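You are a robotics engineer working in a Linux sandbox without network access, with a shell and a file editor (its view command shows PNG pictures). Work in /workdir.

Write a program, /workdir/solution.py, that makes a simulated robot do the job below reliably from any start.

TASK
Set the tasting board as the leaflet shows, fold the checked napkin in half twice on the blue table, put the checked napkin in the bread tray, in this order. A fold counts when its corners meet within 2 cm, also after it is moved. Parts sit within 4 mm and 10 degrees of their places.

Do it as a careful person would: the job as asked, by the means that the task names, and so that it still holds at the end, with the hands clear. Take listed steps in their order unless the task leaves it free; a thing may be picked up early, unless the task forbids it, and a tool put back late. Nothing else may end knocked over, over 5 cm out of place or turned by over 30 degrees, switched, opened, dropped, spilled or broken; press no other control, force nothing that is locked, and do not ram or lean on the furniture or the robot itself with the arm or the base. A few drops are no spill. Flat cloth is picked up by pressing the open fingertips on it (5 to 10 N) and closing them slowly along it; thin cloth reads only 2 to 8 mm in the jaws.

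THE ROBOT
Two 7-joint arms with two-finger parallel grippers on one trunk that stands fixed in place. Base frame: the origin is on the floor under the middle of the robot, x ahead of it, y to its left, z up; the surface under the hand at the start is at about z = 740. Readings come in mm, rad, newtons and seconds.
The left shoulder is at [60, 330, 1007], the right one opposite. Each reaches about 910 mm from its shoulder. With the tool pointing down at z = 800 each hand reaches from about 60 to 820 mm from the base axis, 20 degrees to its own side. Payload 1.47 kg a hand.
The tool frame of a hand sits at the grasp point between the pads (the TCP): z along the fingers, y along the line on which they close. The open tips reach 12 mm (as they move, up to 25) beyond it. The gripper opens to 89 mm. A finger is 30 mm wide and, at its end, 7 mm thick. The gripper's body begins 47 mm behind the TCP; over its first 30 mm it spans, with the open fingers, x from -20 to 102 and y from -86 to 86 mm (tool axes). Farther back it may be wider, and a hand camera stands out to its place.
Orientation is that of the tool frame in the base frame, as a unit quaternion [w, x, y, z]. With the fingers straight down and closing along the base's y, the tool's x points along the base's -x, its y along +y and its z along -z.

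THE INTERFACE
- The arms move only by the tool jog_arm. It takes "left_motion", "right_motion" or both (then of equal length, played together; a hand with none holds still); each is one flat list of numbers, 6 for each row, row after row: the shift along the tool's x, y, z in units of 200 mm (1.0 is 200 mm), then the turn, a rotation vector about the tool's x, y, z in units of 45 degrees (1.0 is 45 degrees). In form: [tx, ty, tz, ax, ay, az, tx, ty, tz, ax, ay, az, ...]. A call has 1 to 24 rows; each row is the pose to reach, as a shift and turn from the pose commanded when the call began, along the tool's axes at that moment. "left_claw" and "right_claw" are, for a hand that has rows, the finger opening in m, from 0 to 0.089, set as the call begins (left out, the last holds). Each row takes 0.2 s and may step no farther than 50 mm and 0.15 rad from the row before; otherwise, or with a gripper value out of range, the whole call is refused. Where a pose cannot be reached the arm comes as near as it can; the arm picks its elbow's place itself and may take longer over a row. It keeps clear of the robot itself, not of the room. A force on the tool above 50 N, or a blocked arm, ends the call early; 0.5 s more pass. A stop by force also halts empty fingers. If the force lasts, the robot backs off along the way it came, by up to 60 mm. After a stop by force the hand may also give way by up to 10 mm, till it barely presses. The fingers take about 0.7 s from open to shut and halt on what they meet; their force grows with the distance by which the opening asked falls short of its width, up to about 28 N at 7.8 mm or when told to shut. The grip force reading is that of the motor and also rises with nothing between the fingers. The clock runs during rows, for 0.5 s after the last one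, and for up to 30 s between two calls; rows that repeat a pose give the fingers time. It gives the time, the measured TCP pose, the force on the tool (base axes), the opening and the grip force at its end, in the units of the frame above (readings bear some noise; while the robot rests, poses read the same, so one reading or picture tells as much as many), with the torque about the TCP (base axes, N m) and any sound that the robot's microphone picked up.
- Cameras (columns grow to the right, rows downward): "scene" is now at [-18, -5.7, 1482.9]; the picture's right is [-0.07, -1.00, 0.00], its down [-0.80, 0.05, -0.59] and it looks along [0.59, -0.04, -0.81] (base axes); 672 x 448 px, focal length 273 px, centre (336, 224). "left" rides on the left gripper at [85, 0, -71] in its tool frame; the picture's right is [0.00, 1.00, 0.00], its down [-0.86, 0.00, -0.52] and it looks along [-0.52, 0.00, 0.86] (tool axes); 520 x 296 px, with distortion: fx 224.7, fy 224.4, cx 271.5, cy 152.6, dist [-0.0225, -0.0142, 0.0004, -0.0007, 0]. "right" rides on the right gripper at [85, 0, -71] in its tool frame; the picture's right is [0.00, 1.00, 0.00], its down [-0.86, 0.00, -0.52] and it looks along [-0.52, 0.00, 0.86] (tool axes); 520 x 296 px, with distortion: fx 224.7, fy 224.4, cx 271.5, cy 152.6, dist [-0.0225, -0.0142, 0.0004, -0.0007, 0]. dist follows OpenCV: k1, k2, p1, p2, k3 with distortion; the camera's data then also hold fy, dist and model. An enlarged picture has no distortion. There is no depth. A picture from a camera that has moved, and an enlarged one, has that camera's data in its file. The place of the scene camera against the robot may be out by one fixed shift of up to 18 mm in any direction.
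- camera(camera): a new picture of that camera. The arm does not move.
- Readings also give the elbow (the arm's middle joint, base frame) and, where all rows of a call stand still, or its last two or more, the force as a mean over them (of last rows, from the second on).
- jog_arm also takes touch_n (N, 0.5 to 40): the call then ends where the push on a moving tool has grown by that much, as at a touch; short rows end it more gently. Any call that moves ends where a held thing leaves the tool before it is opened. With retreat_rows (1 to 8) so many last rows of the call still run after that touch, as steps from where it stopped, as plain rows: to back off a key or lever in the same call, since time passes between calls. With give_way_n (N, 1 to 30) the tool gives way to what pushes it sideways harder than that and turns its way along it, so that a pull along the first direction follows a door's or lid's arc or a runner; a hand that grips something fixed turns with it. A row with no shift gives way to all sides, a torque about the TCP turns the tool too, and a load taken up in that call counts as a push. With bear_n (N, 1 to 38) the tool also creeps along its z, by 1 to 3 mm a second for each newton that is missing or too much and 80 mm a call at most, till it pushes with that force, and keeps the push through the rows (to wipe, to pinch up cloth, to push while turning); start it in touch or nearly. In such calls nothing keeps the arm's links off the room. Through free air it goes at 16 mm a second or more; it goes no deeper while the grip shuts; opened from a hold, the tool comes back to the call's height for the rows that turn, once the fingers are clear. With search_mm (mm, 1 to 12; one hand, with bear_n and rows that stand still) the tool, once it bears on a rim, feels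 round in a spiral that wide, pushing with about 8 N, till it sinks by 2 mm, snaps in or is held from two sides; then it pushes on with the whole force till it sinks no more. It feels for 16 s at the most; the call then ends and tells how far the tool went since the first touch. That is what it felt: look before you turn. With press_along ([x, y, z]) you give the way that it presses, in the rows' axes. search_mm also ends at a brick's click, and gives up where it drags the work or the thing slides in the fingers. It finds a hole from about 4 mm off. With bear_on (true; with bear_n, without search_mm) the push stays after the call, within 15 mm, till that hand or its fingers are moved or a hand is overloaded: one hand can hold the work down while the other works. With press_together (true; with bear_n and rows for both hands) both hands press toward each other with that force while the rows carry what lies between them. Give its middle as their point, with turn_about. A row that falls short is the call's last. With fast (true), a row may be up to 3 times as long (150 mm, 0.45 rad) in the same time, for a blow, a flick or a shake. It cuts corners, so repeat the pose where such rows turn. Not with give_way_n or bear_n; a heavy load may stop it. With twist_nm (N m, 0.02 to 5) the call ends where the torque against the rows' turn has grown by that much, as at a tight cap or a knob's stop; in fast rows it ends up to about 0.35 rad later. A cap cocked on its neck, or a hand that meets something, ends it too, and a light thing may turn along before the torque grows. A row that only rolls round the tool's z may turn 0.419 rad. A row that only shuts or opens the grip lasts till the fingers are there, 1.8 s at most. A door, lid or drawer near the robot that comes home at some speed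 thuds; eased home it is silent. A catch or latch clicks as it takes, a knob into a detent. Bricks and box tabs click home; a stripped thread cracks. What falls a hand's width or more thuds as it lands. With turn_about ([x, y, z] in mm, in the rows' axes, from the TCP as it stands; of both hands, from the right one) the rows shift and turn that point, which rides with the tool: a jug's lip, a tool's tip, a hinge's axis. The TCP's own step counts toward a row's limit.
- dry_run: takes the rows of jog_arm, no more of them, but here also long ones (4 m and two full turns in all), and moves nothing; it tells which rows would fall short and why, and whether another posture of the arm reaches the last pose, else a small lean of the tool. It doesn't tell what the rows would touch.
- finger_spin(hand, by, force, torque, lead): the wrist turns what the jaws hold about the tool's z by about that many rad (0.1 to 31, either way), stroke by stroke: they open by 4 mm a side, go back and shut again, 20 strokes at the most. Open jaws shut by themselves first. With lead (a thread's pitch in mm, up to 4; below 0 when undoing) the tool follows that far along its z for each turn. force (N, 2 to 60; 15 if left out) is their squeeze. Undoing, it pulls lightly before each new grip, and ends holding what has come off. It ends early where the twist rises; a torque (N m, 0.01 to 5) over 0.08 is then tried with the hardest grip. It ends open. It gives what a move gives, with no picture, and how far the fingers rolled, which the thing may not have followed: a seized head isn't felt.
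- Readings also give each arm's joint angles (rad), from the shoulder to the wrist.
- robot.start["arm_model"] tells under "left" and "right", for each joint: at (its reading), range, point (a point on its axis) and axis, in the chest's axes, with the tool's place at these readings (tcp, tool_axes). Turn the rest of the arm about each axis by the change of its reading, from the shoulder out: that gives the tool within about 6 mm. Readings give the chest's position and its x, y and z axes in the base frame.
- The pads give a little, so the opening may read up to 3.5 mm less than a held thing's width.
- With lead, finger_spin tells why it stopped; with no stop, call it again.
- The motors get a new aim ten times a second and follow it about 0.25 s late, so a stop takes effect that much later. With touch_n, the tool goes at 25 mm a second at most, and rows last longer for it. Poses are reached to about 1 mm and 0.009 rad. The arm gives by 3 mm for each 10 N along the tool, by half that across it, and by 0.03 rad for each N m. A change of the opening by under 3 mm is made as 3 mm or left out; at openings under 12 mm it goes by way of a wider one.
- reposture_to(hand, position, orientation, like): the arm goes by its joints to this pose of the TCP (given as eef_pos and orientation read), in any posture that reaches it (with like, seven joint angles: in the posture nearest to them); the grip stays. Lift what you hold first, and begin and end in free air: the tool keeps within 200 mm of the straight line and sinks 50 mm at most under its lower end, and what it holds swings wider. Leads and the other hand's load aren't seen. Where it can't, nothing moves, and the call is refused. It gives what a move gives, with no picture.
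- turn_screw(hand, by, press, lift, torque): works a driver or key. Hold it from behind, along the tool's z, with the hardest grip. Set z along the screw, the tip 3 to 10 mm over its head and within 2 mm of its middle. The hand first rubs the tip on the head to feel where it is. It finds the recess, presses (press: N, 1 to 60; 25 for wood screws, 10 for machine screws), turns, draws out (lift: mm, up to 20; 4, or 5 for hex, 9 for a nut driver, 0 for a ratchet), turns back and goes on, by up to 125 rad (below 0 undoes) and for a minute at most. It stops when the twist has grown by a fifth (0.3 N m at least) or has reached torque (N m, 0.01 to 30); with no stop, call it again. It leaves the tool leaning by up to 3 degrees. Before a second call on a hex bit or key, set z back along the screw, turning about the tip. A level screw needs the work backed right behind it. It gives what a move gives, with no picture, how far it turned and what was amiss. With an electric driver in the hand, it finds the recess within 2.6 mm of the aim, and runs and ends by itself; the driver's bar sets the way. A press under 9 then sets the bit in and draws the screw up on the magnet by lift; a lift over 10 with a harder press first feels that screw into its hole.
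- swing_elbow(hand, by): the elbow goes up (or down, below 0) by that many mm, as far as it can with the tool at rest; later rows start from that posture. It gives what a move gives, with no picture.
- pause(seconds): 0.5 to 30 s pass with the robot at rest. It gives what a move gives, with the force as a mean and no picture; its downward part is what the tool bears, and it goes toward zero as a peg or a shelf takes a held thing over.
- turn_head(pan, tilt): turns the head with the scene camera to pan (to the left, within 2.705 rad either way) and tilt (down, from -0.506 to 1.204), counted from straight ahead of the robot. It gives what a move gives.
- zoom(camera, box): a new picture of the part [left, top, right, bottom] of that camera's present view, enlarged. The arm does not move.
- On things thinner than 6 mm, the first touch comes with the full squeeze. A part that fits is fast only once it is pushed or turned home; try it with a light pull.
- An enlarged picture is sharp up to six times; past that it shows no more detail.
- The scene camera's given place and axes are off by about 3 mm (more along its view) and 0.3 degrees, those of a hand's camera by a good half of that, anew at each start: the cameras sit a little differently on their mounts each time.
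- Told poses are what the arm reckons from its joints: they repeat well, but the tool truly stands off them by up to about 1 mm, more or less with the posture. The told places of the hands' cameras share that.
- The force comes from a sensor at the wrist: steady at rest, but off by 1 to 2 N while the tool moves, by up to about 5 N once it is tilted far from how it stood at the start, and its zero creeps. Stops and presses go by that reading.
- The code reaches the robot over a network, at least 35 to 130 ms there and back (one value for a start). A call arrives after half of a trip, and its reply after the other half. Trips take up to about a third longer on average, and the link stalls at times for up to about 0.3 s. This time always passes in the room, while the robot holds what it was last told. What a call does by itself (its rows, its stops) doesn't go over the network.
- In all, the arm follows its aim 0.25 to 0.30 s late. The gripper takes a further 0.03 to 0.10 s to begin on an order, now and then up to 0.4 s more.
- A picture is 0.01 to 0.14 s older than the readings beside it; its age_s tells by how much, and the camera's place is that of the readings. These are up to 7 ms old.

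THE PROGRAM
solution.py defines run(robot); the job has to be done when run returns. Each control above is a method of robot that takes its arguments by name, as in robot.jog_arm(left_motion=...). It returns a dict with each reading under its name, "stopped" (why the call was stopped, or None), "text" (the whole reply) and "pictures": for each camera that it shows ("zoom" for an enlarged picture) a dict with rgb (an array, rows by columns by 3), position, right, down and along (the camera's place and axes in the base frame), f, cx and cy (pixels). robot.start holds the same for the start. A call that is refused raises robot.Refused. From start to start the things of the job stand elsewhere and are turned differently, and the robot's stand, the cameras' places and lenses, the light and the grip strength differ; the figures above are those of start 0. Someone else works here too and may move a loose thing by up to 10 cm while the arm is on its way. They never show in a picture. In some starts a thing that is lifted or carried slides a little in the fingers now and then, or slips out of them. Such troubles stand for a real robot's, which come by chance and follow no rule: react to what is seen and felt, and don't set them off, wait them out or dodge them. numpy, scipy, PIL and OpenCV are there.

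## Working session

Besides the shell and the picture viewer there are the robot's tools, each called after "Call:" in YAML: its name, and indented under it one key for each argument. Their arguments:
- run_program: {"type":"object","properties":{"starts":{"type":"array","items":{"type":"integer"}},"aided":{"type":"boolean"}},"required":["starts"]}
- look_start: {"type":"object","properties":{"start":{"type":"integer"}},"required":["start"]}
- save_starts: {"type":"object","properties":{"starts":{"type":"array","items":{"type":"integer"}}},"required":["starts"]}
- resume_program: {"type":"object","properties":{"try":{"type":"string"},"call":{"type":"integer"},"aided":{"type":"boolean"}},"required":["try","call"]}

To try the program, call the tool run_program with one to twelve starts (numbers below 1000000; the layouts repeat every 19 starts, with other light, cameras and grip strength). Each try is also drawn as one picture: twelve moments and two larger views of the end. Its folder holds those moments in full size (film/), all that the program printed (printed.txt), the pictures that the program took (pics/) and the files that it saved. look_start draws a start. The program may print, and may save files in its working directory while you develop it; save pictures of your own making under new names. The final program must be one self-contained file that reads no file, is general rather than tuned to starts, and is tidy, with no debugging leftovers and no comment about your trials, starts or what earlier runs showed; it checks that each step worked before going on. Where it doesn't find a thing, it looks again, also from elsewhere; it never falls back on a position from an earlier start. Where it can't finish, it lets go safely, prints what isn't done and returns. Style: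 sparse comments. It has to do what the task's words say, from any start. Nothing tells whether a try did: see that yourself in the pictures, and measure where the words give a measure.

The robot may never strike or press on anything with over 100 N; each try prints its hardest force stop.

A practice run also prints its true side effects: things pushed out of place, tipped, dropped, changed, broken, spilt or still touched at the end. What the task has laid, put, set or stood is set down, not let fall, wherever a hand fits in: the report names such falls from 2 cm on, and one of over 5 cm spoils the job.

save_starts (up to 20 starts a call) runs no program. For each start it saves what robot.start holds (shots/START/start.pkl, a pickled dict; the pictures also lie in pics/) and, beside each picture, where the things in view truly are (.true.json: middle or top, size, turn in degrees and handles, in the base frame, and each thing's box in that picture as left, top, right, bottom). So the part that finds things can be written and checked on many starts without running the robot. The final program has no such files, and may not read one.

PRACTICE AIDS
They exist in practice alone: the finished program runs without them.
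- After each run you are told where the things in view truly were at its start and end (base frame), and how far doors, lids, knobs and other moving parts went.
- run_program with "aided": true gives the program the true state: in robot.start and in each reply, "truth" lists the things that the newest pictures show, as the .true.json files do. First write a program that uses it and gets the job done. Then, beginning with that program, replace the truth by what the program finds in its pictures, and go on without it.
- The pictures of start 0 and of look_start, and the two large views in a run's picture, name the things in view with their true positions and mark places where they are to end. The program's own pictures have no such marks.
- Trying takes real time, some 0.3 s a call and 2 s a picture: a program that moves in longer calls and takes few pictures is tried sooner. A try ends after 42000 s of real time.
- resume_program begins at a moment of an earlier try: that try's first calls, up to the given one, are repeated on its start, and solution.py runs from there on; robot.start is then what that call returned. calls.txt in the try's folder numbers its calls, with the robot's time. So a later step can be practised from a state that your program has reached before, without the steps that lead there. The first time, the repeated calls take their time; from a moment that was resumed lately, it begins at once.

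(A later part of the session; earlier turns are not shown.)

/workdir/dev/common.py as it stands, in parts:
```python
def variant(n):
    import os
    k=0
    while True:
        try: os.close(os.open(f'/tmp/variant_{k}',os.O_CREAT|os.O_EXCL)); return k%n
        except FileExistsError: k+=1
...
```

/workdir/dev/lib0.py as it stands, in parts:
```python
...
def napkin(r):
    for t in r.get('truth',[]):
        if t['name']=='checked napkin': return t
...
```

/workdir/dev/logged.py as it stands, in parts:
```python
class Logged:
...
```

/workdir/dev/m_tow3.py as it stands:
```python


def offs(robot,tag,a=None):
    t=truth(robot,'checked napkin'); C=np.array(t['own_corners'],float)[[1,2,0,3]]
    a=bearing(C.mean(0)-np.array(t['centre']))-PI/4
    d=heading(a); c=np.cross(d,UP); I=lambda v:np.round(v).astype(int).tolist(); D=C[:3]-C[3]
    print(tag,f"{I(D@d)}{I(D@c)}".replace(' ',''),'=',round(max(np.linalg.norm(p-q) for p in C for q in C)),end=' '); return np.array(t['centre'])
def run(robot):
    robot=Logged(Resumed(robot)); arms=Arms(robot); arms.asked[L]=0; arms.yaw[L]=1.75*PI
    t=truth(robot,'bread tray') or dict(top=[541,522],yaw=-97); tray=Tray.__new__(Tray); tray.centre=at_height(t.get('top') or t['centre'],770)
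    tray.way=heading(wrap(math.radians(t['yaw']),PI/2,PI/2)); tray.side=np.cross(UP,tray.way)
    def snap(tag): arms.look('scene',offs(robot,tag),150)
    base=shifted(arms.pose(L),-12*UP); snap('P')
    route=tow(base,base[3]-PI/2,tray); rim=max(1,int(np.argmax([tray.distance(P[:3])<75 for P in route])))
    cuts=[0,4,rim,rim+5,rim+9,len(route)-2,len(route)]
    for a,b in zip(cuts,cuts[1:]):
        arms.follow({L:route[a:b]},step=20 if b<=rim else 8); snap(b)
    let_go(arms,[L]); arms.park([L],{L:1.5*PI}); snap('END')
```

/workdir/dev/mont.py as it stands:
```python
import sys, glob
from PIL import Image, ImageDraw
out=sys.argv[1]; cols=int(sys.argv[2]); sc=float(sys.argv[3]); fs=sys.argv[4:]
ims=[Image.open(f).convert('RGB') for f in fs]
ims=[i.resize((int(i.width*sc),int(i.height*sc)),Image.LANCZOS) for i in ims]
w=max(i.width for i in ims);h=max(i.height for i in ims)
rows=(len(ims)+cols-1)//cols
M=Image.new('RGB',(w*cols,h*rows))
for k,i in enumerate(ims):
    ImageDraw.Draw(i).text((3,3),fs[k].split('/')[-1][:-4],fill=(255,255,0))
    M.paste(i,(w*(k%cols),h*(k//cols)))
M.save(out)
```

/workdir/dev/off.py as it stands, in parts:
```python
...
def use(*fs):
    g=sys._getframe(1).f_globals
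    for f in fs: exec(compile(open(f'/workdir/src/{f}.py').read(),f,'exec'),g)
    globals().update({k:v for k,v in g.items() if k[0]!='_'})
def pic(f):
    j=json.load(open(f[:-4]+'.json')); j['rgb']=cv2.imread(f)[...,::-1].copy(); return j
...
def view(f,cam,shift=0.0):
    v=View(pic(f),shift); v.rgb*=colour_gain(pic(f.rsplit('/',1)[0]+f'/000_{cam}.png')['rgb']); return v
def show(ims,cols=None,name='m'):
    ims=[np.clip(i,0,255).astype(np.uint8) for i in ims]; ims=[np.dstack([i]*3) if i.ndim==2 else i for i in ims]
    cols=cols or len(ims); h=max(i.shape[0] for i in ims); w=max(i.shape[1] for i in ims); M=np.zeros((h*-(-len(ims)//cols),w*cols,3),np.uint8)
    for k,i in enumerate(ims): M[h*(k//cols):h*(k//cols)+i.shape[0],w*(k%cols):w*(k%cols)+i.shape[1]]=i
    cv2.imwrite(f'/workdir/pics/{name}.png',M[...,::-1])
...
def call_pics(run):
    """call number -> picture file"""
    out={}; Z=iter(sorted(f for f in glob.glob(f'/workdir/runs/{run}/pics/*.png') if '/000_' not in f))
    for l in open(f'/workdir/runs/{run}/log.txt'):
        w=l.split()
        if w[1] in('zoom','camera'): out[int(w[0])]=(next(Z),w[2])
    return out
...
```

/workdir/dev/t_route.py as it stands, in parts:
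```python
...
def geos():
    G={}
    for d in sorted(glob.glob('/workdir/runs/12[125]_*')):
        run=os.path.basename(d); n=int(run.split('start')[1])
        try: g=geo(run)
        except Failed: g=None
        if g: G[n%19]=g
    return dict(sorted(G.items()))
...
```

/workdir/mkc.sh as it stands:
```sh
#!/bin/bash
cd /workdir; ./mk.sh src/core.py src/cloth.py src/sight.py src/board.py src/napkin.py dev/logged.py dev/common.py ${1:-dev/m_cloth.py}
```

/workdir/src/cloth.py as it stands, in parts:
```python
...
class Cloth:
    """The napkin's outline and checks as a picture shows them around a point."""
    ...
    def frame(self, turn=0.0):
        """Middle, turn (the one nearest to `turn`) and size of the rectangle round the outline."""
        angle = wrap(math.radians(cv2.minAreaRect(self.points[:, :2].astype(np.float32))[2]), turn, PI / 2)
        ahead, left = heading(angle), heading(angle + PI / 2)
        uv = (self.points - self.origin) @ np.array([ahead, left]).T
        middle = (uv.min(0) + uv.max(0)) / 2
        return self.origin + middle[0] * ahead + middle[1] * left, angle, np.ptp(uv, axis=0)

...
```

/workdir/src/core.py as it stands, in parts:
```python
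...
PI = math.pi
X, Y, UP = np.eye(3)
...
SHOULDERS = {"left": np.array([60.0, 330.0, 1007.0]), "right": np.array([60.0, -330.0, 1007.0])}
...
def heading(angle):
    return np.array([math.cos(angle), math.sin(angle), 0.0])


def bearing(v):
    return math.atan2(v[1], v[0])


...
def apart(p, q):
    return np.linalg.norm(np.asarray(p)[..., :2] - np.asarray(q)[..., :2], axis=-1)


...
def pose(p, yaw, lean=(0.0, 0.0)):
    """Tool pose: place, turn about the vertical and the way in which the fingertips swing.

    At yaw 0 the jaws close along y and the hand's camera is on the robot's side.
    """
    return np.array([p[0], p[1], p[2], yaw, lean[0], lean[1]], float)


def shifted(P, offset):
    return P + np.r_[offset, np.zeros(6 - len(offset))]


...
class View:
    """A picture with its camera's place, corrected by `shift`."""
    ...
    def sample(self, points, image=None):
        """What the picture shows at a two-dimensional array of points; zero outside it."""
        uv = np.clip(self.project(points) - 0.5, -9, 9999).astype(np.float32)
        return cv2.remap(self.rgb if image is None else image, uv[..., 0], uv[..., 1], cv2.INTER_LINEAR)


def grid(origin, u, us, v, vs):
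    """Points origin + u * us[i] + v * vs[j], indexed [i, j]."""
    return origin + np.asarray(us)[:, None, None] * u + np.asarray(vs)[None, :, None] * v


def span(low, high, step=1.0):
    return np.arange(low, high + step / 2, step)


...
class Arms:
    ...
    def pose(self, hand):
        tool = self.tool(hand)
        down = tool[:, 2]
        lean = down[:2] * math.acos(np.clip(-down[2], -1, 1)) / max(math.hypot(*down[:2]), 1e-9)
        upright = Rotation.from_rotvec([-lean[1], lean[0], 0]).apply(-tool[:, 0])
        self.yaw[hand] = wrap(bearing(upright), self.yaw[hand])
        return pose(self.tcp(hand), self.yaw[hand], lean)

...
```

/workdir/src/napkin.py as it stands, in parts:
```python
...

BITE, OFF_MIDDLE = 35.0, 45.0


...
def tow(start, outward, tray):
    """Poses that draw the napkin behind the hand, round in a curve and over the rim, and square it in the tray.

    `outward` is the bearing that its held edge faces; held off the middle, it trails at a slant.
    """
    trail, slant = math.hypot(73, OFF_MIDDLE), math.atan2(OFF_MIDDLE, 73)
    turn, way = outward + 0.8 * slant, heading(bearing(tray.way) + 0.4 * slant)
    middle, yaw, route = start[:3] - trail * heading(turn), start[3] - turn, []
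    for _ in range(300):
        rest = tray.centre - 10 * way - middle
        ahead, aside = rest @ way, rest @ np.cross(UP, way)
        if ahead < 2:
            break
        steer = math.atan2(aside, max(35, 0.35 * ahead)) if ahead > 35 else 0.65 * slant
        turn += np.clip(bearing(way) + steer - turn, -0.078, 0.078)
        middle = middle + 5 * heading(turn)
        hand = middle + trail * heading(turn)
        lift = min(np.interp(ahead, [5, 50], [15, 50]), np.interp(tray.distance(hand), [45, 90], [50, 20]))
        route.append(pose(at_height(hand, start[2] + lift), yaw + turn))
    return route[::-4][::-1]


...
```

View /workdir/pics/m.png

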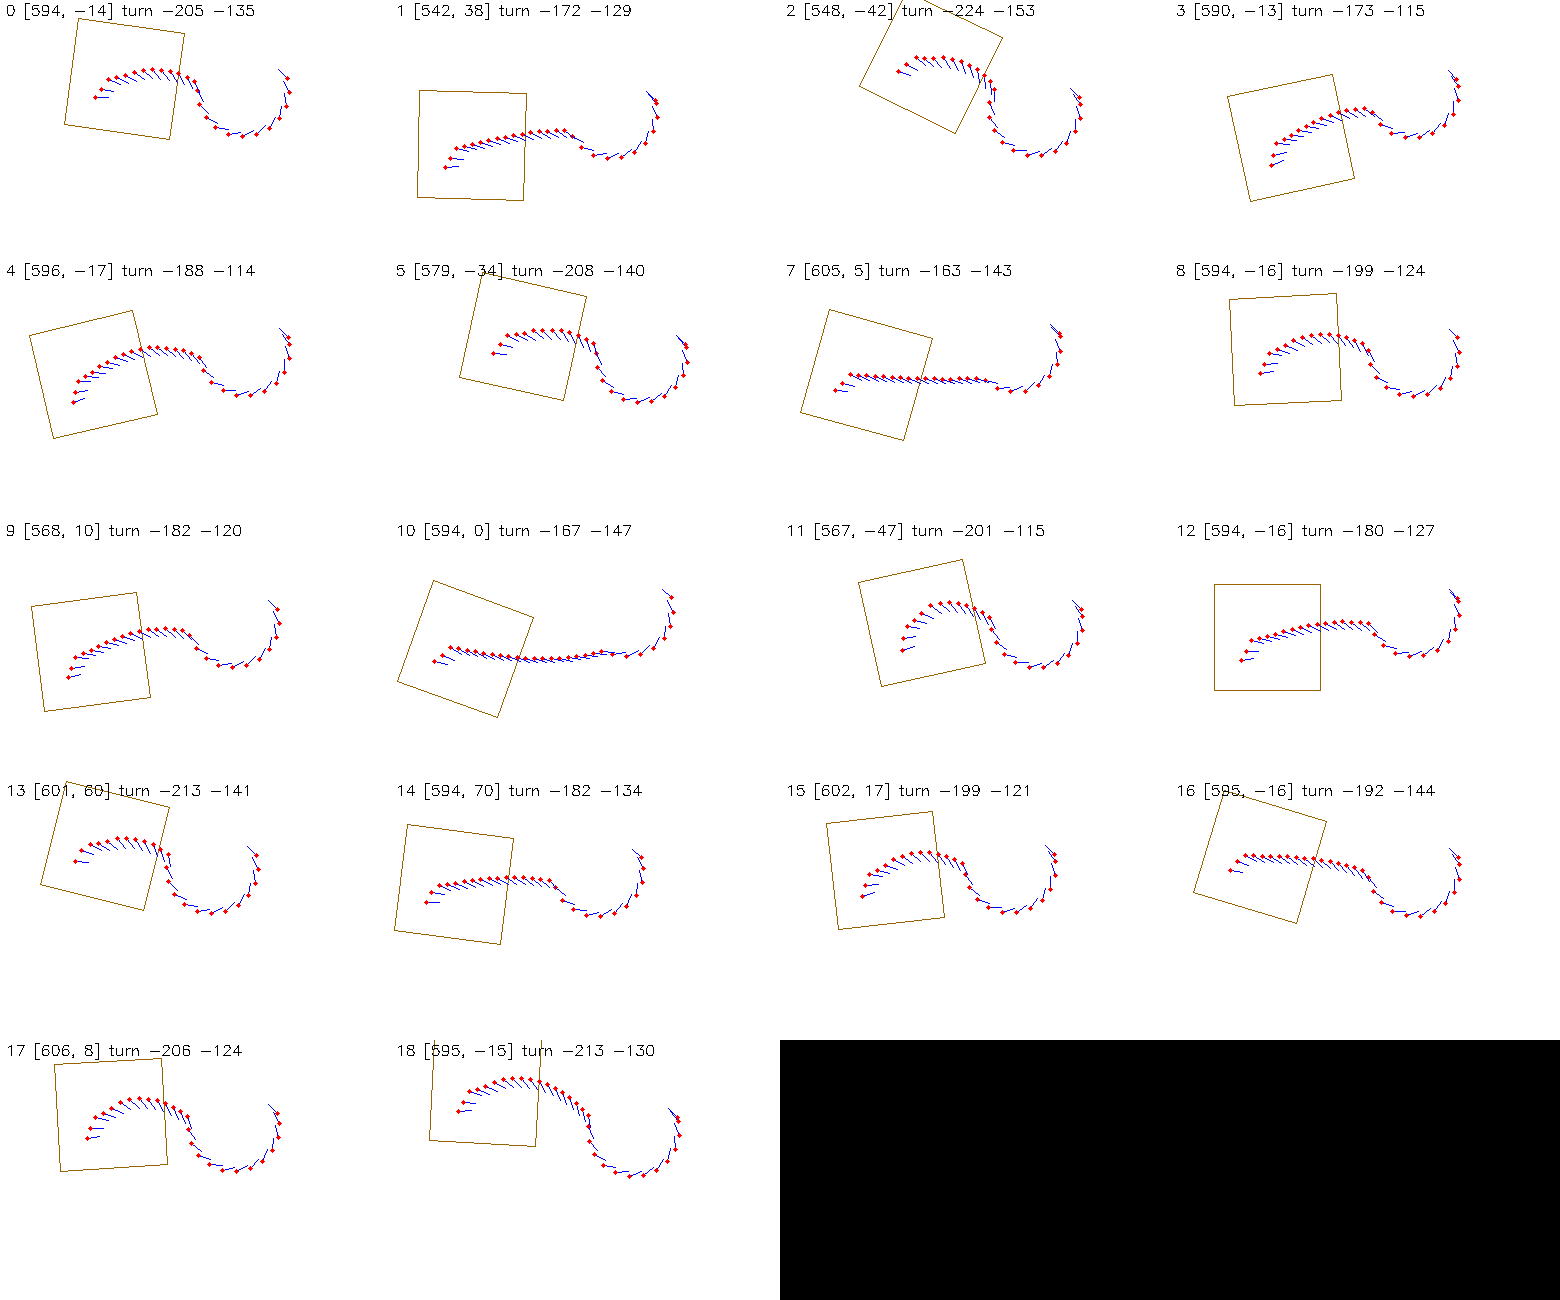

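```bash
cd /workdir && cat > dev/t_route2.py <<'E'
import sys; sys.path.insert(0,'/workdir/dev')
from t_route import *
import pickle
def tow2(start, outward, tray, rate=0.078, gain=0.35, bias=0.4):
    trail, slant = math.hypot(73, OFF_MIDDLE), math.atan2(OFF_MIDDLE, 73)
    turn, way = outward + 0.8 * slant, heading(bearing(tray.way) + bias * slant)
    middle, yaw, route = start[:3] - trail * heading(turn), start[3] - turn, []
    for _ in range(300):
        rest = tray.centre - 10 * way - middle
        ahead, aside = rest @ way, rest @ np.cross(UP, way)
        if ahead < 2: break
        steer = math.atan2(aside, max(35, gain * ahead)) if ahead > 35 else (1.05-bias) * slant
        turn += np.clip(bearing(way) + steer - turn, -rate, rate)
        middle = middle + 5 * heading(turn)
        route.append(((tray.centre-middle)@tray.way,(middle-tray.centre)@tray.side,math.degrees(turn-0.8*slant-bearing(tray.way)),apart(middle+trail*heading(turn),SHOULDERS[L])))
    return np.array(route)
if __name__=='__main__':
  for n,(base,tray) in geos().items():
    s=f"{n:2d}"
    for kw in (dict(),dict(rate=.14),dict(rate=.14,gain=.2),dict(rate=.2,gain=.2)):
        r=tow2(base,1.25*PI,tray,**kw)
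        s+=' |'+' '.join(f"{r[i,1]:3.0f}/{r[i,2]:3.0f}" for i in [np.argmin(abs(r[:,0]-a)+100*(r[:,2]>30)) for a in (200,127,60)]+[-1])+f" {r[:,3].max():.0f}"
    print(s)
E
sed -i 's/^use(.*/use("core","cloth","sight","board","napkin")/' dev/t_route.py; grep -n "def use" -A8 dev/off.py; python3 dev/t_route2.py
```

```text
3:def use(*fs):
4-    g=sys._getframe(1).f_globals
5-    for f in fs: exec(compile(open(f'/workdir/src/{f}.py').read(),f,'exec'),g)
6-    globals().update({k:v for k,v in g.items() if k[0]!='_'})
7-def pic(f):
8-    j=json.load(open(f[:-4]+'.json')); j['rgb']=cv2.imread(f)[...,::-1].copy(); return j
9-def zooms(run): return sorted(glob.glob(f'/workdir/runs/{run}/pics/*zoom.png'))
10-def view(f,cam,shift=0.0):
11-    v=View(pic(f),shift); v.rgb*=colour_gain(pic(f.rsplit('/',1)[0]+f'/000_{cam}.png')['rgb']); return v
 0 | 11/-54 -14/-33 -12/-17   7/  8 629 |-23/-32 -23/-21 -13/-14   9/  8 624 |-33/-30 -28/-15 -13/-13   9/  8 624 |-39/-23 -28/-14 -13/-13   9/  8 618
 1 |-32/-23 -25/-17 -13/-13   7/  8 557 |-45/-13 -29/-13 -14/-13   9/  8 552 |-45/-13 -29/-13 -14/-13   9/  8 552 |-46/-11 -29/-12 -13/-13   9/  8 546
 2 | 20/-59 -11/-37 -11/-18   7/  8 609 |-17/-36 -21/-23 -13/-15   9/  8 603 |-27/-39 -26/-16 -14/-13   9/  8 603 |-35/-28 -27/-15 -14/-13   9/  8 598
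 3 |-14/-38 -21/-24 -13/-15   7/  8 626 |-35/-22 -26/-16 -14/-13   8/  8 620 |-41/-19 -28/-13 -13/-13   9/  8 620 |-43/-15 -28/-13 -14/-13   9/  8 615
 4 | -4/-45 -18/-28 -12/-15   8/  8 632 |-23/-31 -23/-20 -13/-14   9/  8 627 |-38/-24 -28/-14 -14/-13   8/  8 627 |-40/-20 -28/-14 -13/-13  10/  8 621
 5 |  7/-52 -14/-33 -11/-16   7/  8 629 |-24/-30 -23/-20 -13/-14   7/  8 623 |-34/-30 -27/-15 -13/-13   8/  8 623 |-39/-22 -28/-14 -13/-13  10/  8 618
 7 |-49/ -9 -30/-11 -14/-12   7/  8 628 |-59/ -1 -32/ -8 -14/-12   8/  8 623 |-48/ -8 -29/-12 -13/-13   9/  8 623 |-48/ -7 -29/-12 -13/-13   9/  8 617
 8 | 16/-57 -12/-35 -11/-17   8/  8 631 |-16/-37 -21/-23 -13/-15   9/  8 625 |-31/-33 -27/-16 -13/-13   9/  8 625 |-36/-27 -27/-14 -13/-13   9/  8 620
 9 |-16/-36 -21/-23 -13/-15   7/  8 595 |-33/-23 -26/-17 -13/-13   9/  8 589 |-41/-19 -28/-13 -13/-13   6/  8 589 |-43/-16 -28/-13 -13/-13   9/  8 584
10 |-57/ -3 -31/ -9 -13/-12   6/  8 622 |-66/  4 -33/ -6 -14/-12   9/  8 617 |-50/ -6 -28/-12 -14/-13   8/  8 617 |-50/ -5 -30/-12 -14/-13   9/  8 611
11 | 74/-76   7/-56  -8/-23   7/  8 627 | 15/-56 -13/-35 -11/-17  10/  8 621 | -5/-61 -23/-23 -12/-14   8/  8 621 |-18/-50 -25/-19 -13/-13   9/  8 616
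12 |-28/-27 -24/-19 -13/-14   7/  8 630 |-40/-17 -28/-14 -13/-13   9/  8 624 |-44/-15 -29/-13 -13/-13   9/  8 624 |-45/-13 -29/-13 -14/-13   9/  8 619
13 | 24/-60 -10/-39 -11/-17   5/  8 598 |-19/-35 -22/-22 -13/-14   9/  8 593 |-28/-38 -26/-16 -14/-13   9/  8 593 |-37/-26 -27/-14 -14/-13   9/  8 587
14 |-30/-25 -25/-18 -13/-14   5/  8 588 |-43/-14 -28/-13 -13/-13   9/  8 582 |-45/-14 -29/-13 -13/-13   9/  8 582 |-46/-12 -29/-13 -14/-13   9/  8 577
15 | 24/-61  -9/-39 -11/-18   7/  8 620 |-12/-40 -20/-25 -12/-15   7/  8 615 |-27/-39 -27/-16 -13/-13   8/  8 615 |-34/-30 -27/-15 -13/-13   9/  8 609
16 |-31/-24 -25/-18 -13/-13   5/  8 631 |-43/-15 -28/-14 -13/-13   9/  8 625 |-45/-14 -29/-13 -13/-13   9/  8 625 |-46/-12 -29/-13 -14/-13   9/  8 620
17 | 41/-67  -4/-46 -10/-19   7/  8 627 | -0/-48 -17/-30 -12/-16  10/  8 622 |-21/-47 -25/-18 -13/-13   9/  8 622 |-28/-38 -27/-16 -13/-13   9/  8 617
18 | 18/-58 -12/-36 -11/-17   7/  8 631 | -8/-43 -19/-26 -12/-15   7/  8 627 |-31/-34 -27/-16 -13/-13   9/  8 651 |-35/-29 -28/-15 -13/-13  10/  8 653
```

```bash
cd /workdir && cat dev/common.py | head -40 && python3 - <<'E'
import re
s=open('src/napkin.py').read()
s=s.replace("BITE, OFF_MIDDLE = 35.0, 45.0","BITE, OFF_MIDDLE = 35.0, 45.0\nRATE, GAIN = 0.14, 0.25")
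s=s.replace("max(35, 0.35 * ahead)","max(35, GAIN * ahead)").replace("-0.078, 0.078)","-RATE, RATE)").replace("route[::-4][::-1]","route[::-2][::-1]")
open('src/napkin.py','w').write(s)
s=open('dev/m_tow3.py').read()
s=s.replace("    robot=Logged(","    global RATE,GAIN\n    V=eval(open('/tmp/variants').read()); v=V[variant(len(V))]; print(v); RATE,GAIN=v[:2]\n    robot=Logged(")
s=s.replace("base=shifted(arms.pose(L),-12*UP)","base=shifted(arms.pose(L),-v[2]*UP)")
s=s.replace("cuts=[0,4,rim,rim+5,rim+9,len(route)-2,len(route)]","cuts=[0,rim,len(route)]").replace("step=20 if b<=rim else 8","step=8")
open('dev/m_tow4.py','w').write(s)
E
echo "[(.14,.25,7),(.2,.2,7)]" > /tmp/variants; ./mkc.sh dev/m_tow4.py; grep -n "pinch<pinch_fold" runs/125_start144/log.txt | tail -3; grep -n "pinch<pinch_fold" runs/125_start147/log.txt | tail -2;  ls /tmp/variant* /tmp/cnt* 2>/dev/null
```

```text
def variant(n):
    import os
    k=0
    while True:
        try: os.close(os.open(f'/tmp/variant_{k}',os.O_CREAT|os.O_EXCL)); return k%n
        except FileExistsError: k+=1
def truth(robot,name):
    for t in robot.camera(camera='scene')['truth']:
        if t['name']==name: return t
def corners(robot): return np.array(truth(robot,'checked napkin')['own_corners'],float)
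def report(robot,tag,d,c):
    C=corners(robot); m=C.mean(0); I=lambda v:np.round(v).astype(int).tolist()
    print(tag,'d',I((C-m)@d),'c',I((C-m)@c),'z',I(C[:,2]-741),'SPREAD',round(max(np.linalg.norm(p-q) for p in C for q in C))); return C
def local(robot,tag,S,d,c):
    C=corners(robot)-S; print(tag,[[int(round(p@d+180)),int(round(p@c+90)),int(p[2])] for p in C]); return C
def tips(p,yaw,lean=(0,0),opening=0):
    P=pose(p,yaw,lean); return shifted(P,-axes(P)[:,2]*tip_reach(opening))
class Resumed:
    def __init__(s, robot):
        s.r = robot; pics = {c: robot.camera(camera=c)['pictures'][c] for c in ('scene', 'left', 'right')}
        s.start = dict(robot.pause(seconds=0.5), pictures=pics)
    def __getattr__(s, k): return getattr(s.r, k)
360:360 jog_ar pinch<pinch_fold<carry<put_in_tray | l [567.3, -47.0, 767.6] F[-1.8, -0.3, 7.7] w7.2
361:361 jog_ar grip<pinch<pinch_fold<carry | l [567.3, -47.0, 767.6] F[-1.8, -0.2, 7.6] w7.2
362:362 jog_ar pinch<pinch_fold<carry<put_in_tray | l [566.5, -44.2, 774.1] F[0.0, 0.1, 0.0] w6.8
379:379 jog_ar grip<pinch<pinch_fold<carry | l [594.5, 70.4, 768.0] F[-1.2, -1.8, 7.1] w10.9
380:380 jog_ar pinch<pinch_fold<carry<put_in_tray | l [593.2, 72.4, 775.0] F[-0.1, -0.1, 0.6] w2.7
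/tmp/variants
```

Call:
resume_program:
  try: "125_start144"
  call: 362
  aided: true

```text
start 144: the program ran to its end; ended at 525 s after 23 calls; force stops 0; side effects: none; picture: runs/129_start144/film.png
truly, at the start (base frame, mm): beer tasting board middle [638.0, -420.0, 751.0], turned -88.0 degrees; tasting glass middle [423.0, -342.0, 784.0], turned 39.0 degrees; wheat beer card middle [320.0, -458.0, 770.0], turned -90.0 degrees; tasting glass middle [270.0, -293.0, 784.0], turned 65.0 degrees; pale beer card middle [320.0, -326.0, 770.0], turned -90.0 degrees; tasting glass middle [250.0, -419.0, 784.0], turned -108.0 degrees; amber beer card middle [320.0, -524.0, 770.0], turned -90.0 degrees; tasting glass middle [407.0, -505.0, 784.0], turned 98.0 degrees; hoppy beer card middle [320.0, -392.0, 770.0], turned -90.0 degrees; checked napkin middle [496.0, -57.0, 740.0], its own corners [[314.0, 133.0, 741.0], [309.0, -230.0, 741.0], [669.0, -241.0, 741.0], [673.0, 122.0, 741.0]], 100% lying open; blue table top [595.0, -80.0, 740.0], turned -90.0 degrees; bread tray top [525.0, 330.0, 745.0], turned -78.0 degrees; bread tray middle [525.0, 330.0, 755.0], turned -78.0 degrees
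truly, at the end (base frame, mm): beer tasting board middle [638.0, -420.0, 751.0], turned -88.0 degrees; tasting glass middle [650.0, -310.0, 793.0], turned 39.0 degrees; wheat beer card middle [592.0, -313.0, 774.0], turned -88.0 degrees; tasting glass middle [652.0, -382.0, 793.0], turned 25.0 degrees; pale beer card middle [595.0, -386.0, 774.0], turned -88.0 degrees; tasting glass middle [655.0, -454.0, 793.0], turned -108.0 degrees; amber beer card middle [600.0, -458.0, 774.0], turned -88.0 degrees; tasting glass middle [657.0, -526.0, 793.0], turned 97.0 degrees; hoppy beer card middle [600.0, -529.0, 774.0], turned -88.0 degrees; checked napkin middle [515.0, 331.0, 748.0], its own corners [[620.0, 255.0, 747.0], [615.0, 257.0, 748.0], [622.0, 286.0, 748.0], [615.0, 265.0, 746.0]], 27% lying open; blue table top [595.0, -80.0, 740.0], turned -90.0 degrees; bread tray top [525.0, 330.0, 745.0], turned -78.0 degrees; domed lid middle [480.0, 785.0, 748.0], turned -90.0 degrees; domed lid middle [570.0, 785.0, 748.0], turned -90.0 degrees; bread tray middle [525.0, 330.0, 755.0], turned -78.0 degrees
(0.14, 0.25, 7)
P [13,8,12][-3,-9,-6] = 13 8 [13,7,11][-2,-9,-6] = 13 40 [8,-18,11][2,-11,-3] = 30 END [8,-19,11][2,-11,-3] = 31
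```

Call:
resume_program:
  try: "125_start144"
  call: 362
  aided: true

```text
start 144: the program ran to its end; ended at 524 s after 23 calls; force stops 0; side effects: none; picture: runs/130_start144/film.png
truly, at the start (base frame, mm): beer tasting board middle [638.0, -420.0, 751.0], turned -88.0 degrees; tasting glass middle [423.0, -342.0, 784.0], turned 39.0 degrees; wheat beer card middle [320.0, -458.0, 770.0], turned -90.0 degrees; tasting glass middle [270.0, -293.0, 784.0], turned 65.0 degrees; pale beer card middle [320.0, -326.0, 770.0], turned -90.0 degrees; tasting glass middle [250.0, -419.0, 784.0], turned -108.0 degrees; amber beer card middle [320.0, -524.0, 770.0], turned -90.0 degrees; tasting glass middle [407.0, -505.0, 784.0], turned 98.0 degrees; hoppy beer card middle [320.0, -392.0, 770.0], turned -90.0 degrees; checked napkin middle [496.0, -57.0, 740.0], its own corners [[314.0, 133.0, 741.0], [309.0, -230.0, 741.0], [669.0, -241.0, 741.0], [673.0, 122.0, 741.0]], 100% lying open; blue table top [595.0, -80.0, 740.0], turned -90.0 degrees; bread tray top [525.0, 330.0, 745.0], turned -78.0 degrees; bread tray middle [525.0, 330.0, 755.0], turned -78.0 degrees
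truly, at the end (base frame, mm): beer tasting board middle [638.0, -420.0, 751.0], turned -88.0 degrees; tasting glass middle [650.0, -310.0, 793.0], turned 39.0 degrees; wheat beer card middle [592.0, -313.0, 774.0], turned -88.0 degrees; tasting glass middle [652.0, -382.0, 793.0], turned 25.0 degrees; pale beer card middle [595.0, -386.0, 774.0], turned -88.0 degrees; tasting glass middle [655.0, -454.0, 793.0], turned -108.0 degrees; amber beer card middle [600.0, -458.0, 774.0], turned -88.0 degrees; tasting glass middle [657.0, -526.0, 793.0], turned 97.0 degrees; hoppy beer card middle [600.0, -529.0, 774.0], turned -88.0 degrees; checked napkin middle [516.0, 329.0, 748.0], its own corners [[620.0, 253.0, 747.0], [616.0, 254.0, 748.0], [621.0, 282.0, 749.0], [615.0, 262.0, 746.0]], 27% lying open; blue table top [595.0, -80.0, 740.0], turned -90.0 degrees; bread tray top [525.0, 330.0, 745.0], turned -78.0 degrees; domed lid middle [480.0, 785.0, 748.0], turned -90.0 degrees; domed lid middle [570.0, 785.0, 748.0], turned -90.0 degrees; bread tray middle [525.0, 330.0, 755.0], turned -78.0 degrees
(0.2, 0.2, 7)
P [13,8,12][-3,-9,-6] = 13 6 [12,8,11][-2,-8,-6] = 13 37 [9,-18,11][2,-9,-3] = 29 END [8,-18,10][1,-10,-3] = 29
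```

Call:
resume_program:
  try: "125_start147"
  call: 380
  aided: true

```text
start 147: the program ran to its end; ended at 571 s after 23 calls; force stops 0; side effects: none; picture: runs/131_start147/film.png
truly, at the start (base frame, mm): beer tasting board middle [657.0, -221.0, 751.0], turned -80.0 degrees; tasting glass middle [494.0, -111.0, 784.0], turned 54.0 degrees; wheat beer card middle [370.0, -258.0, 770.0], turned -90.0 degrees; tasting glass middle [312.0, -174.0, 784.0], turned -94.0 degrees; pale beer card middle [370.0, -125.0, 770.0], turned -90.0 degrees; tasting glass middle [333.0, -453.0, 784.0], turned 179.0 degrees; amber beer card middle [370.0, -324.0, 770.0], turned -90.0 degrees; tasting glass middle [489.0, -415.0, 784.0], turned -59.0 degrees; hoppy beer card middle [370.0, -192.0, 770.0], turned -90.0 degrees; checked napkin middle [507.0, 146.0, 740.0], its own corners [[312.0, 323.0, 741.0], [333.0, -39.0, 741.0], [693.0, -25.0, 741.0], [671.0, 338.0, 741.0]], 100% lying open; blue table top [645.0, 120.0, 740.0], turned -90.0 degrees; bread tray top [541.0, 522.0, 745.0], turned -97.0 degrees; bread tray middle [541.0, 522.0, 755.0], turned -97.0 degrees
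truly, at the end (base frame, mm): beer tasting board middle [657.0, -221.0, 751.0], turned -80.0 degrees; tasting glass middle [654.0, -111.0, 793.0], turned 54.0 degrees; wheat beer card middle [596.0, -122.0, 774.0], turned -80.0 degrees; tasting glass middle [667.0, -181.0, 793.0], turned -144.0 degrees; pale beer card middle [610.0, -193.0, 774.0], turned -80.0 degrees; tasting glass middle [680.0, -255.0, 793.0], turned 178.0 degrees; amber beer card middle [622.0, -263.0, 774.0], turned -80.0 degrees; tasting glass middle [693.0, -323.0, 793.0], turned -59.0 degrees; hoppy beer card middle [636.0, -334.0, 774.0], turned -80.0 degrees; checked napkin middle [538.0, 525.0, 748.0], its own corners [[625.0, 433.0, 747.0], [621.0, 433.0, 748.0], [627.0, 439.0, 749.0], [620.0, 445.0, 746.0]], 26% lying open; blue table top [645.0, 120.0, 740.0], turned -90.0 degrees; bread tray top [541.0, 522.0, 745.0], turned -97.0 degrees; bread tray middle [541.0, 522.0, 755.0], turned -97.0 degrees
(0.14, 0.25, 7)
P [15,12,10][-2,-10,-6] = 16 16 [15,12,11][-3,-7,-5] = 15 45 [12,6,12][-1,-6,-5] = 13 END [12,6,12][-1,-7,-5] = 13
```

```bash
cd /workdir; ls runs/130_start144/pics/ runs/126_start144/pics | head -60; python3 dev/mont.py pics/m.png 3 0.8 $(ls runs/130_start144/pics/*zoom.png | tail -4 | sed -n '1p;3p;4p') $(ls runs/131_start147/pics/*zoom.png | tail -4 | sed -n '1p;3p;4p')
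```

```text
runs/126_start144/pics:
405_scene.json
405_scene.png
406_left.json
406_left.png
407_right.json
407_right.png
409_scene.json
409_scene.png
410_scene.json
410_scene.png
411_zoom.json
411_zoom.png
413_scene.json
413_scene.png
414_zoom.json
414_zoom.png
416_scene.json
416_scene.png
417_zoom.json
417_zoom.png
419_scene.json
419_scene.png
420_zoom.json
420_zoom.png
422_scene.json
422_scene.png
423_zoom.json
423_zoom.png
425_scene.json
425_scene.png
426_zoom.json
426_zoom.png
428_scene.json
428_scene.png
429_zoom.json
429_zoom.png
433_scene.json
433_scene.png
434_zoom.json
434_zoom.png

runs/130_start144/pics/:
406_scene.json
406_scene.png
407_left.json
407_left.png
408_right.json
408_right.png
410_scene.json
410_scene.png
411_scene.json
411_scene.png
412_zoom.json
412_zoom.png
415_scene.json
415_scene.png
416_zoom.json
416_zoom.png
421_scene.json
```

View /workdir/pics/m.png

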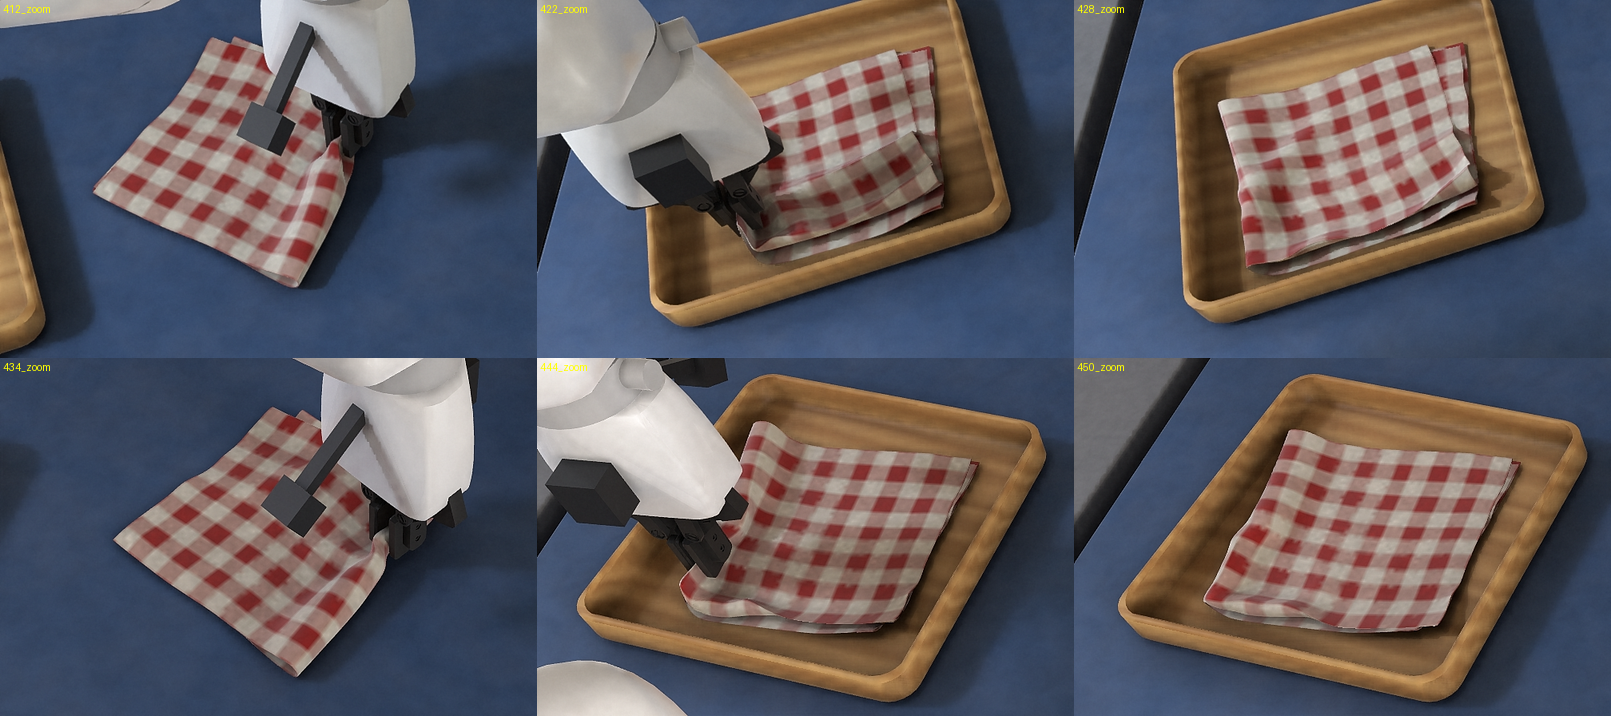

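```bash
cd /workdir && cat runs/126_start144/printed.txt; cat > dev/t_top.py <<'E'
import sys; sys.path.insert(0,'/workdir/dev')
from off import *
use('core','cloth')
ims=[]
for f in sys.argv[1:]:
    v=View(pic(f)); c=Cloth(v,[520,200,748],400,2.0); m=c.points.mean(0)
    ims.append(np.clip(v.sample(grid(m,-X,span(-150,150,.6),-Y,span(-160,160,.6)))*1.3,0,255).astype(np.uint8))
show(ims,3)
E
python3 dev/t_top.py runs/126_start144/pics/{417,420,423,426,429,434}_zoom.png
```

```text
P [13,8,12][-3,-9,-6] = 13 4 [12,5,12][-2,-7,-6] = 13 7 [12,4,11][-1,-6,-6] = 13 12 [13,4,12][-2,-7,-6] = 13 16 [11,-10,11][-1,-9,-6] = 22 22 [3,-8,4][6,-17,3] = 30 24 [8,-19,12][4,-8,-1] = 32 END [9,-20,11][3,-10,-1] = 32 
```

View /workdir/pics/m.png

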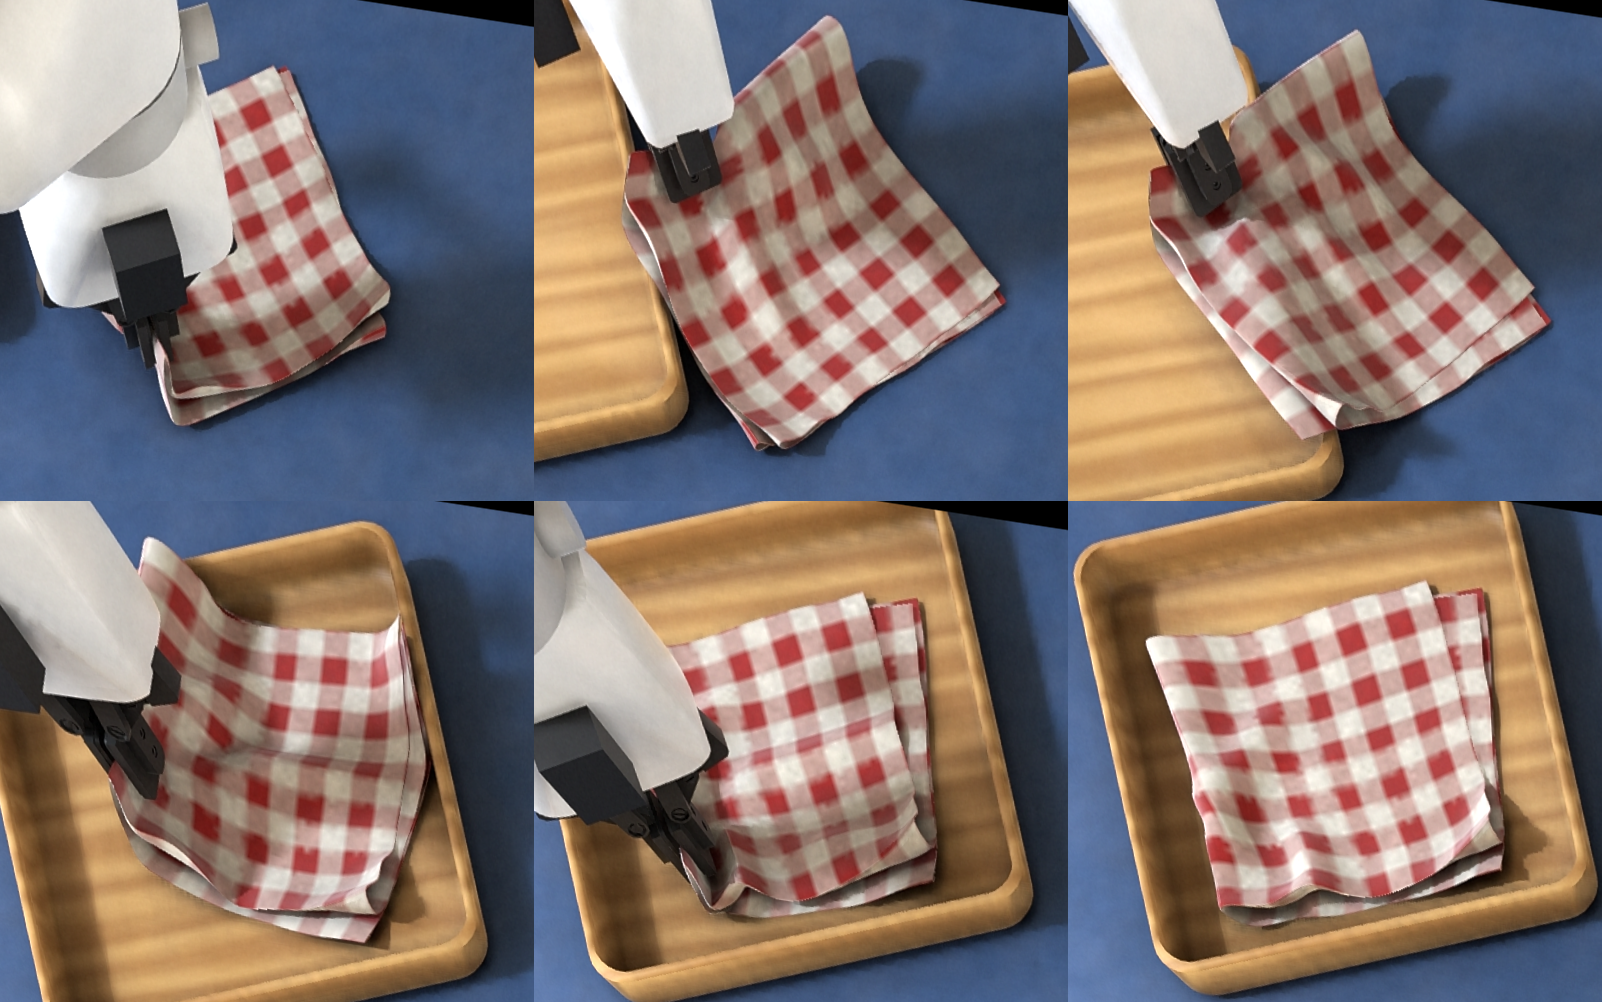

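```bash
cd /workdir; sed -n 1,60p dev/off.py | grep -n "def call_pics" -A10; grep -n "second_fold\|put_in_tray" runs/125_start144/log.txt | cut -c1-150 | tail -42
```

```text
35:def call_pics(run):
36-    """call number -> picture file"""
37-    out={}; Z=iter(sorted(f for f in glob.glob(f'/workdir/runs/{run}/pics/*.png') if '/000_' not in f))
38-    for l in open(f'/workdir/runs/{run}/log.txt'):
39-        w=l.split()
40-        if w[1] in('zoom','camera'): out[int(w[0])]=(next(Z),w[2])
41-    return out
42-def draw_board(v,b,col=(0,255,0),im=None,sc=1):
43-    im=np.ascontiguousarray(np.clip(cv2.resize(v.rgb,None,fx=sc,fy=sc),0,255).astype(np.uint8)) if im is None else im
44-    P=[w+23.5*heading(a) for w in b.wells for a in span(0,6.2,.3)]+[s+u*b.along for s in b.slots for u in(-23,0,23)]
45-    P+=[b.centre+u*b.along+s*54*b.front for u in span(-148,148,18.5) for s in(-1,1)]+[b.centre+s*148*b.along+u*b.front for u in span(-54,54,12) for s in(-1,1)]
322:322 jog_ar take_open_corner<second_fold<fold_napkin | l [295.4, -73.9, 853.7] F[0.5, 1.3, -1.2] w85.2
323:323 swing_ take_open_corner<second_fold<fold_napkin
324:324 jog_ar take_open_corner<second_fold<fold_napkin | l [295.5, -116.4, 806.6] F[0.8, 1.2, -0.7] w85.2
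325:325 jog_ar take_open_corner<second_fold<fold_napkin | l [342.6, -115.9, 775.8] F[0.5, 0.9, -1.3] w85.2
326:326 jog_ar grip<take_open_corner<second_fold<fold_napkin | l [342.5, -116.0, 775.9] F[0.5, 0.9, -1.2] w60.0
327:327 jog_ar grip<take_open_corner<second_fold<fold_napkin | l [342.5, -116.0, 775.9] F[0.6, 0.9, -1.2] w40.0
328:328 jog_ar grip<take_open_corner<second_fold<fold_napkin | l [342.6, -116.0, 775.9] F[0.5, 0.9, -1.3] w20.0
329:329 jog_ar grip<take_open_corner<second_fold<fold_napkin | l [342.5, -116.0, 775.9] F[0.6, 0.9, -1.2] w2.0
330:330 jog_ar grip<take_open_corner<second_fold<fold_napkin | l [342.5, -116.0, 775.9] F[0.6, 0.9, -1.1] w2.0
331:331 jog_ar flip<second_fold<fold_napkin | l [540.6, 65.0, 847.1] F[1.3, -1.6, -1.1] w2.0 | r [622.3, -19.1, 846.9] F[-1.6, 1.0, 1.4] w2.0
332:332 jog_ar flip<second_fold<fold_napkin | l [582.1, 108.8, 780.0] F[2.0, -2.0, -0.4] w2.0 | r [658.6, 26.8, 778.4] F[-2.1, 1.9, 2.0] w2.5
333:333 jog_ar grip<flip<second_fold<fold_napkin | l [581.6, 109.5, 779.2] F[-0.2, 0.0, -0.6] w16.0 | r [658.4, 26.0, 778.3] F[0.4, -0.2, 0.6] w24.5
334:334 jog_ar flip<second_fold<fold_napkin | l [533.0, 209.0, 909.4] F[-0.5, 0.0, -0.7] w16.0 | r [573.6, -58.6, 909.0] F[0.3, 0.1, 0.6] w24.5
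335:335 jog_ar park<second_fold<fold_napkin | l [258.8, 599.8, 960.9] F[-0.1, -0.2, 0.1] w16.0 | r [260.7, -599.1, 961.1] F[0.3, -0.2, 0.8] w24.5
336:336 repost park<second_fold<fold_napkin
337:337 repost park<second_fold<fold_napkin
338:338 camera look<find<find_napkin<second_fold
340:340 jog_ar park<look<carry<put_in_tray | l [259.7, 600.2, 960.1] F[-0.2, -0.1, -0.2] w16.0 | r [260.7, -599.3, 959.2] F[0.0, -0.2, 0.6] w24.5
341:341 repost park<look<carry<put_in_tray
345:345 jog_ar pinch_fold<carry<put_in_tray | l [543.4, -76.8, 832.5] F[0.1, -0.1, 0.1] w44.0
346:346 camera look<pinch_fold<carry<put_in_tray
349:349 jog_ar pinch<pinch_fold<carry<put_in_tray | l [555.3, -63.8, 765.7] F[-0.5, 0.7, 6.8] w44.8
350:350 jog_ar pinch<pinch_fold<carry<put_in_tray | l [556.1, -62.5, 765.4] F[-0.4, 0.3, 6.0] w44.8
351:351 jog_ar pinch<pinch_fold<carry<put_in_tray | l [557.6, -60.8, 765.7] F[0.2, 0.3, 6.3] w40.5
352:352 jog_ar pinch<pinch_fold<carry<put_in_tray | l [559.3, -58.7, 765.9] F[1.4, 0.0, 7.7] w34.5
353:353 jog_ar pinch<pinch_fold<carry<put_in_tray | l [559.3, -58.3, 766.3] F[1.3, -0.5, 7.7] w32.0
354:354 jog_ar pinch<pinch_fold<carry<put_in_tray | l [560.6, -55.3, 766.7] F[1.4, -1.2, 7.6] w26.8
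355:355 jog_ar pinch<pinch_fold<carry<put_in_tray | l [560.5, -54.8, 766.9] F[0.2, -1.1, 7.4] w23.2
356:356 jog_ar pinch<pinch_fold<carry<put_in_tray | l [562.1, -53.2, 767.2] F[-1.4, -1.4, 8.0] w19.5
357:357 jog_ar pinch<pinch_fold<carry<put_in_tray | l [564.8, -50.3, 767.4] F[-1.7, -1.4, 8.1] w15.5
358:358 jog_ar pinch<pinch_fold<carry<put_in_tray | l [565.9, -48.7, 767.4] F[-1.1, -1.1, 8.2] w12.8
359:359 jog_ar pinch<pinch_fold<carry<put_in_tray | l [566.0, -48.0, 767.5] F[-0.9, -1.2, 7.0] w11.2
360:360 jog_ar pinch<pinch_fold<carry<put_in_tray | l [567.3, -47.0, 767.6] F[-1.8, -0.3, 7.7] w7.2
362:362 jog_ar pinch<pinch_fold<carry<put_in_tray | l [566.5, -44.2, 774.1] F[0.0, 0.1, 0.0] w6.8
363:363 jog_ar carry<put_in_tray | l [416.1, 80.2, 786.9] F[-0.5, -0.3, 0.3] w2.8
364:364 camera look<carry<put_in_tray
365:365 jog_ar carry<put_in_tray | l [538.9, 169.1, 819.3] F[-0.1, -0.4, 0.1] w2.8
366:366 jog_ar carry<put_in_tray | l [549.4, 325.4, 817.2] F[-0.1, 0.0, -0.3] w2.8
367:367 jog_ar carry<put_in_tray | l [458.3, 376.7, 783.8] F[0.2, -0.1, 0.8] w2.8
368:368 jog_ar grip<let_go<carry<put_in_tray | l [458.6, 376.6, 782.9] F[0.0, 0.2, 0.0] w24.0
369:369 jog_ar let_go<carry<put_in_tray | l [459.2, 375.9, 882.8] F[0.4, 0.3, -0.2] w24.0
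370:370 jog_ar park<look<carry<put_in_tray | l [259.1, 600.1, 960.3] F[-0.1, 0.2, -0.8] w24.0 | r [260.0, -599.8, 960.0] F[-0.1, 0.0, 0.4] w24.5
```

```bash
cd /workdir && cat > dev/t_packets.py <<'E'
import sys,os; sys.path.insert(0,'/workdir/dev')
from off import *
use('core','cloth')
ims=[]
for run in sys.argv[2:]:
    run=os.path.basename(run); cp=call_pics(run); z=[f for n,(f,w) in cp.items() if 'zoom' in f]
    if 'put_in_tray' not in open(f'/workdir/runs/{run}/log.txt').read(): continue
    v=view(z[int(sys.argv[1])],'scene'); c=Cloth(v,[520,200,748],500,2.0); m,a,s=c.frame(PI/4 if sys.argv[1]=='-2' else -PI/2)
    im=np.ascontiguousarray(np.clip(v.sample(grid(m,heading(a-PI/2),span(-115,115,.8),heading(a),span(-115,115,.8)))*1.35,0,255).astype(np.uint8))
    cv2.putText(im,run.split('start')[1]+f' {s.round().astype(int)}',(3,14),0,.5,(255,255,0)); ims.append(im)
show(ims,6)
E
python3 dev/t_packets.py -2 runs/122_* runs/125_* runs/121_start{129,130,131,132}
```

```text
(no output)
```

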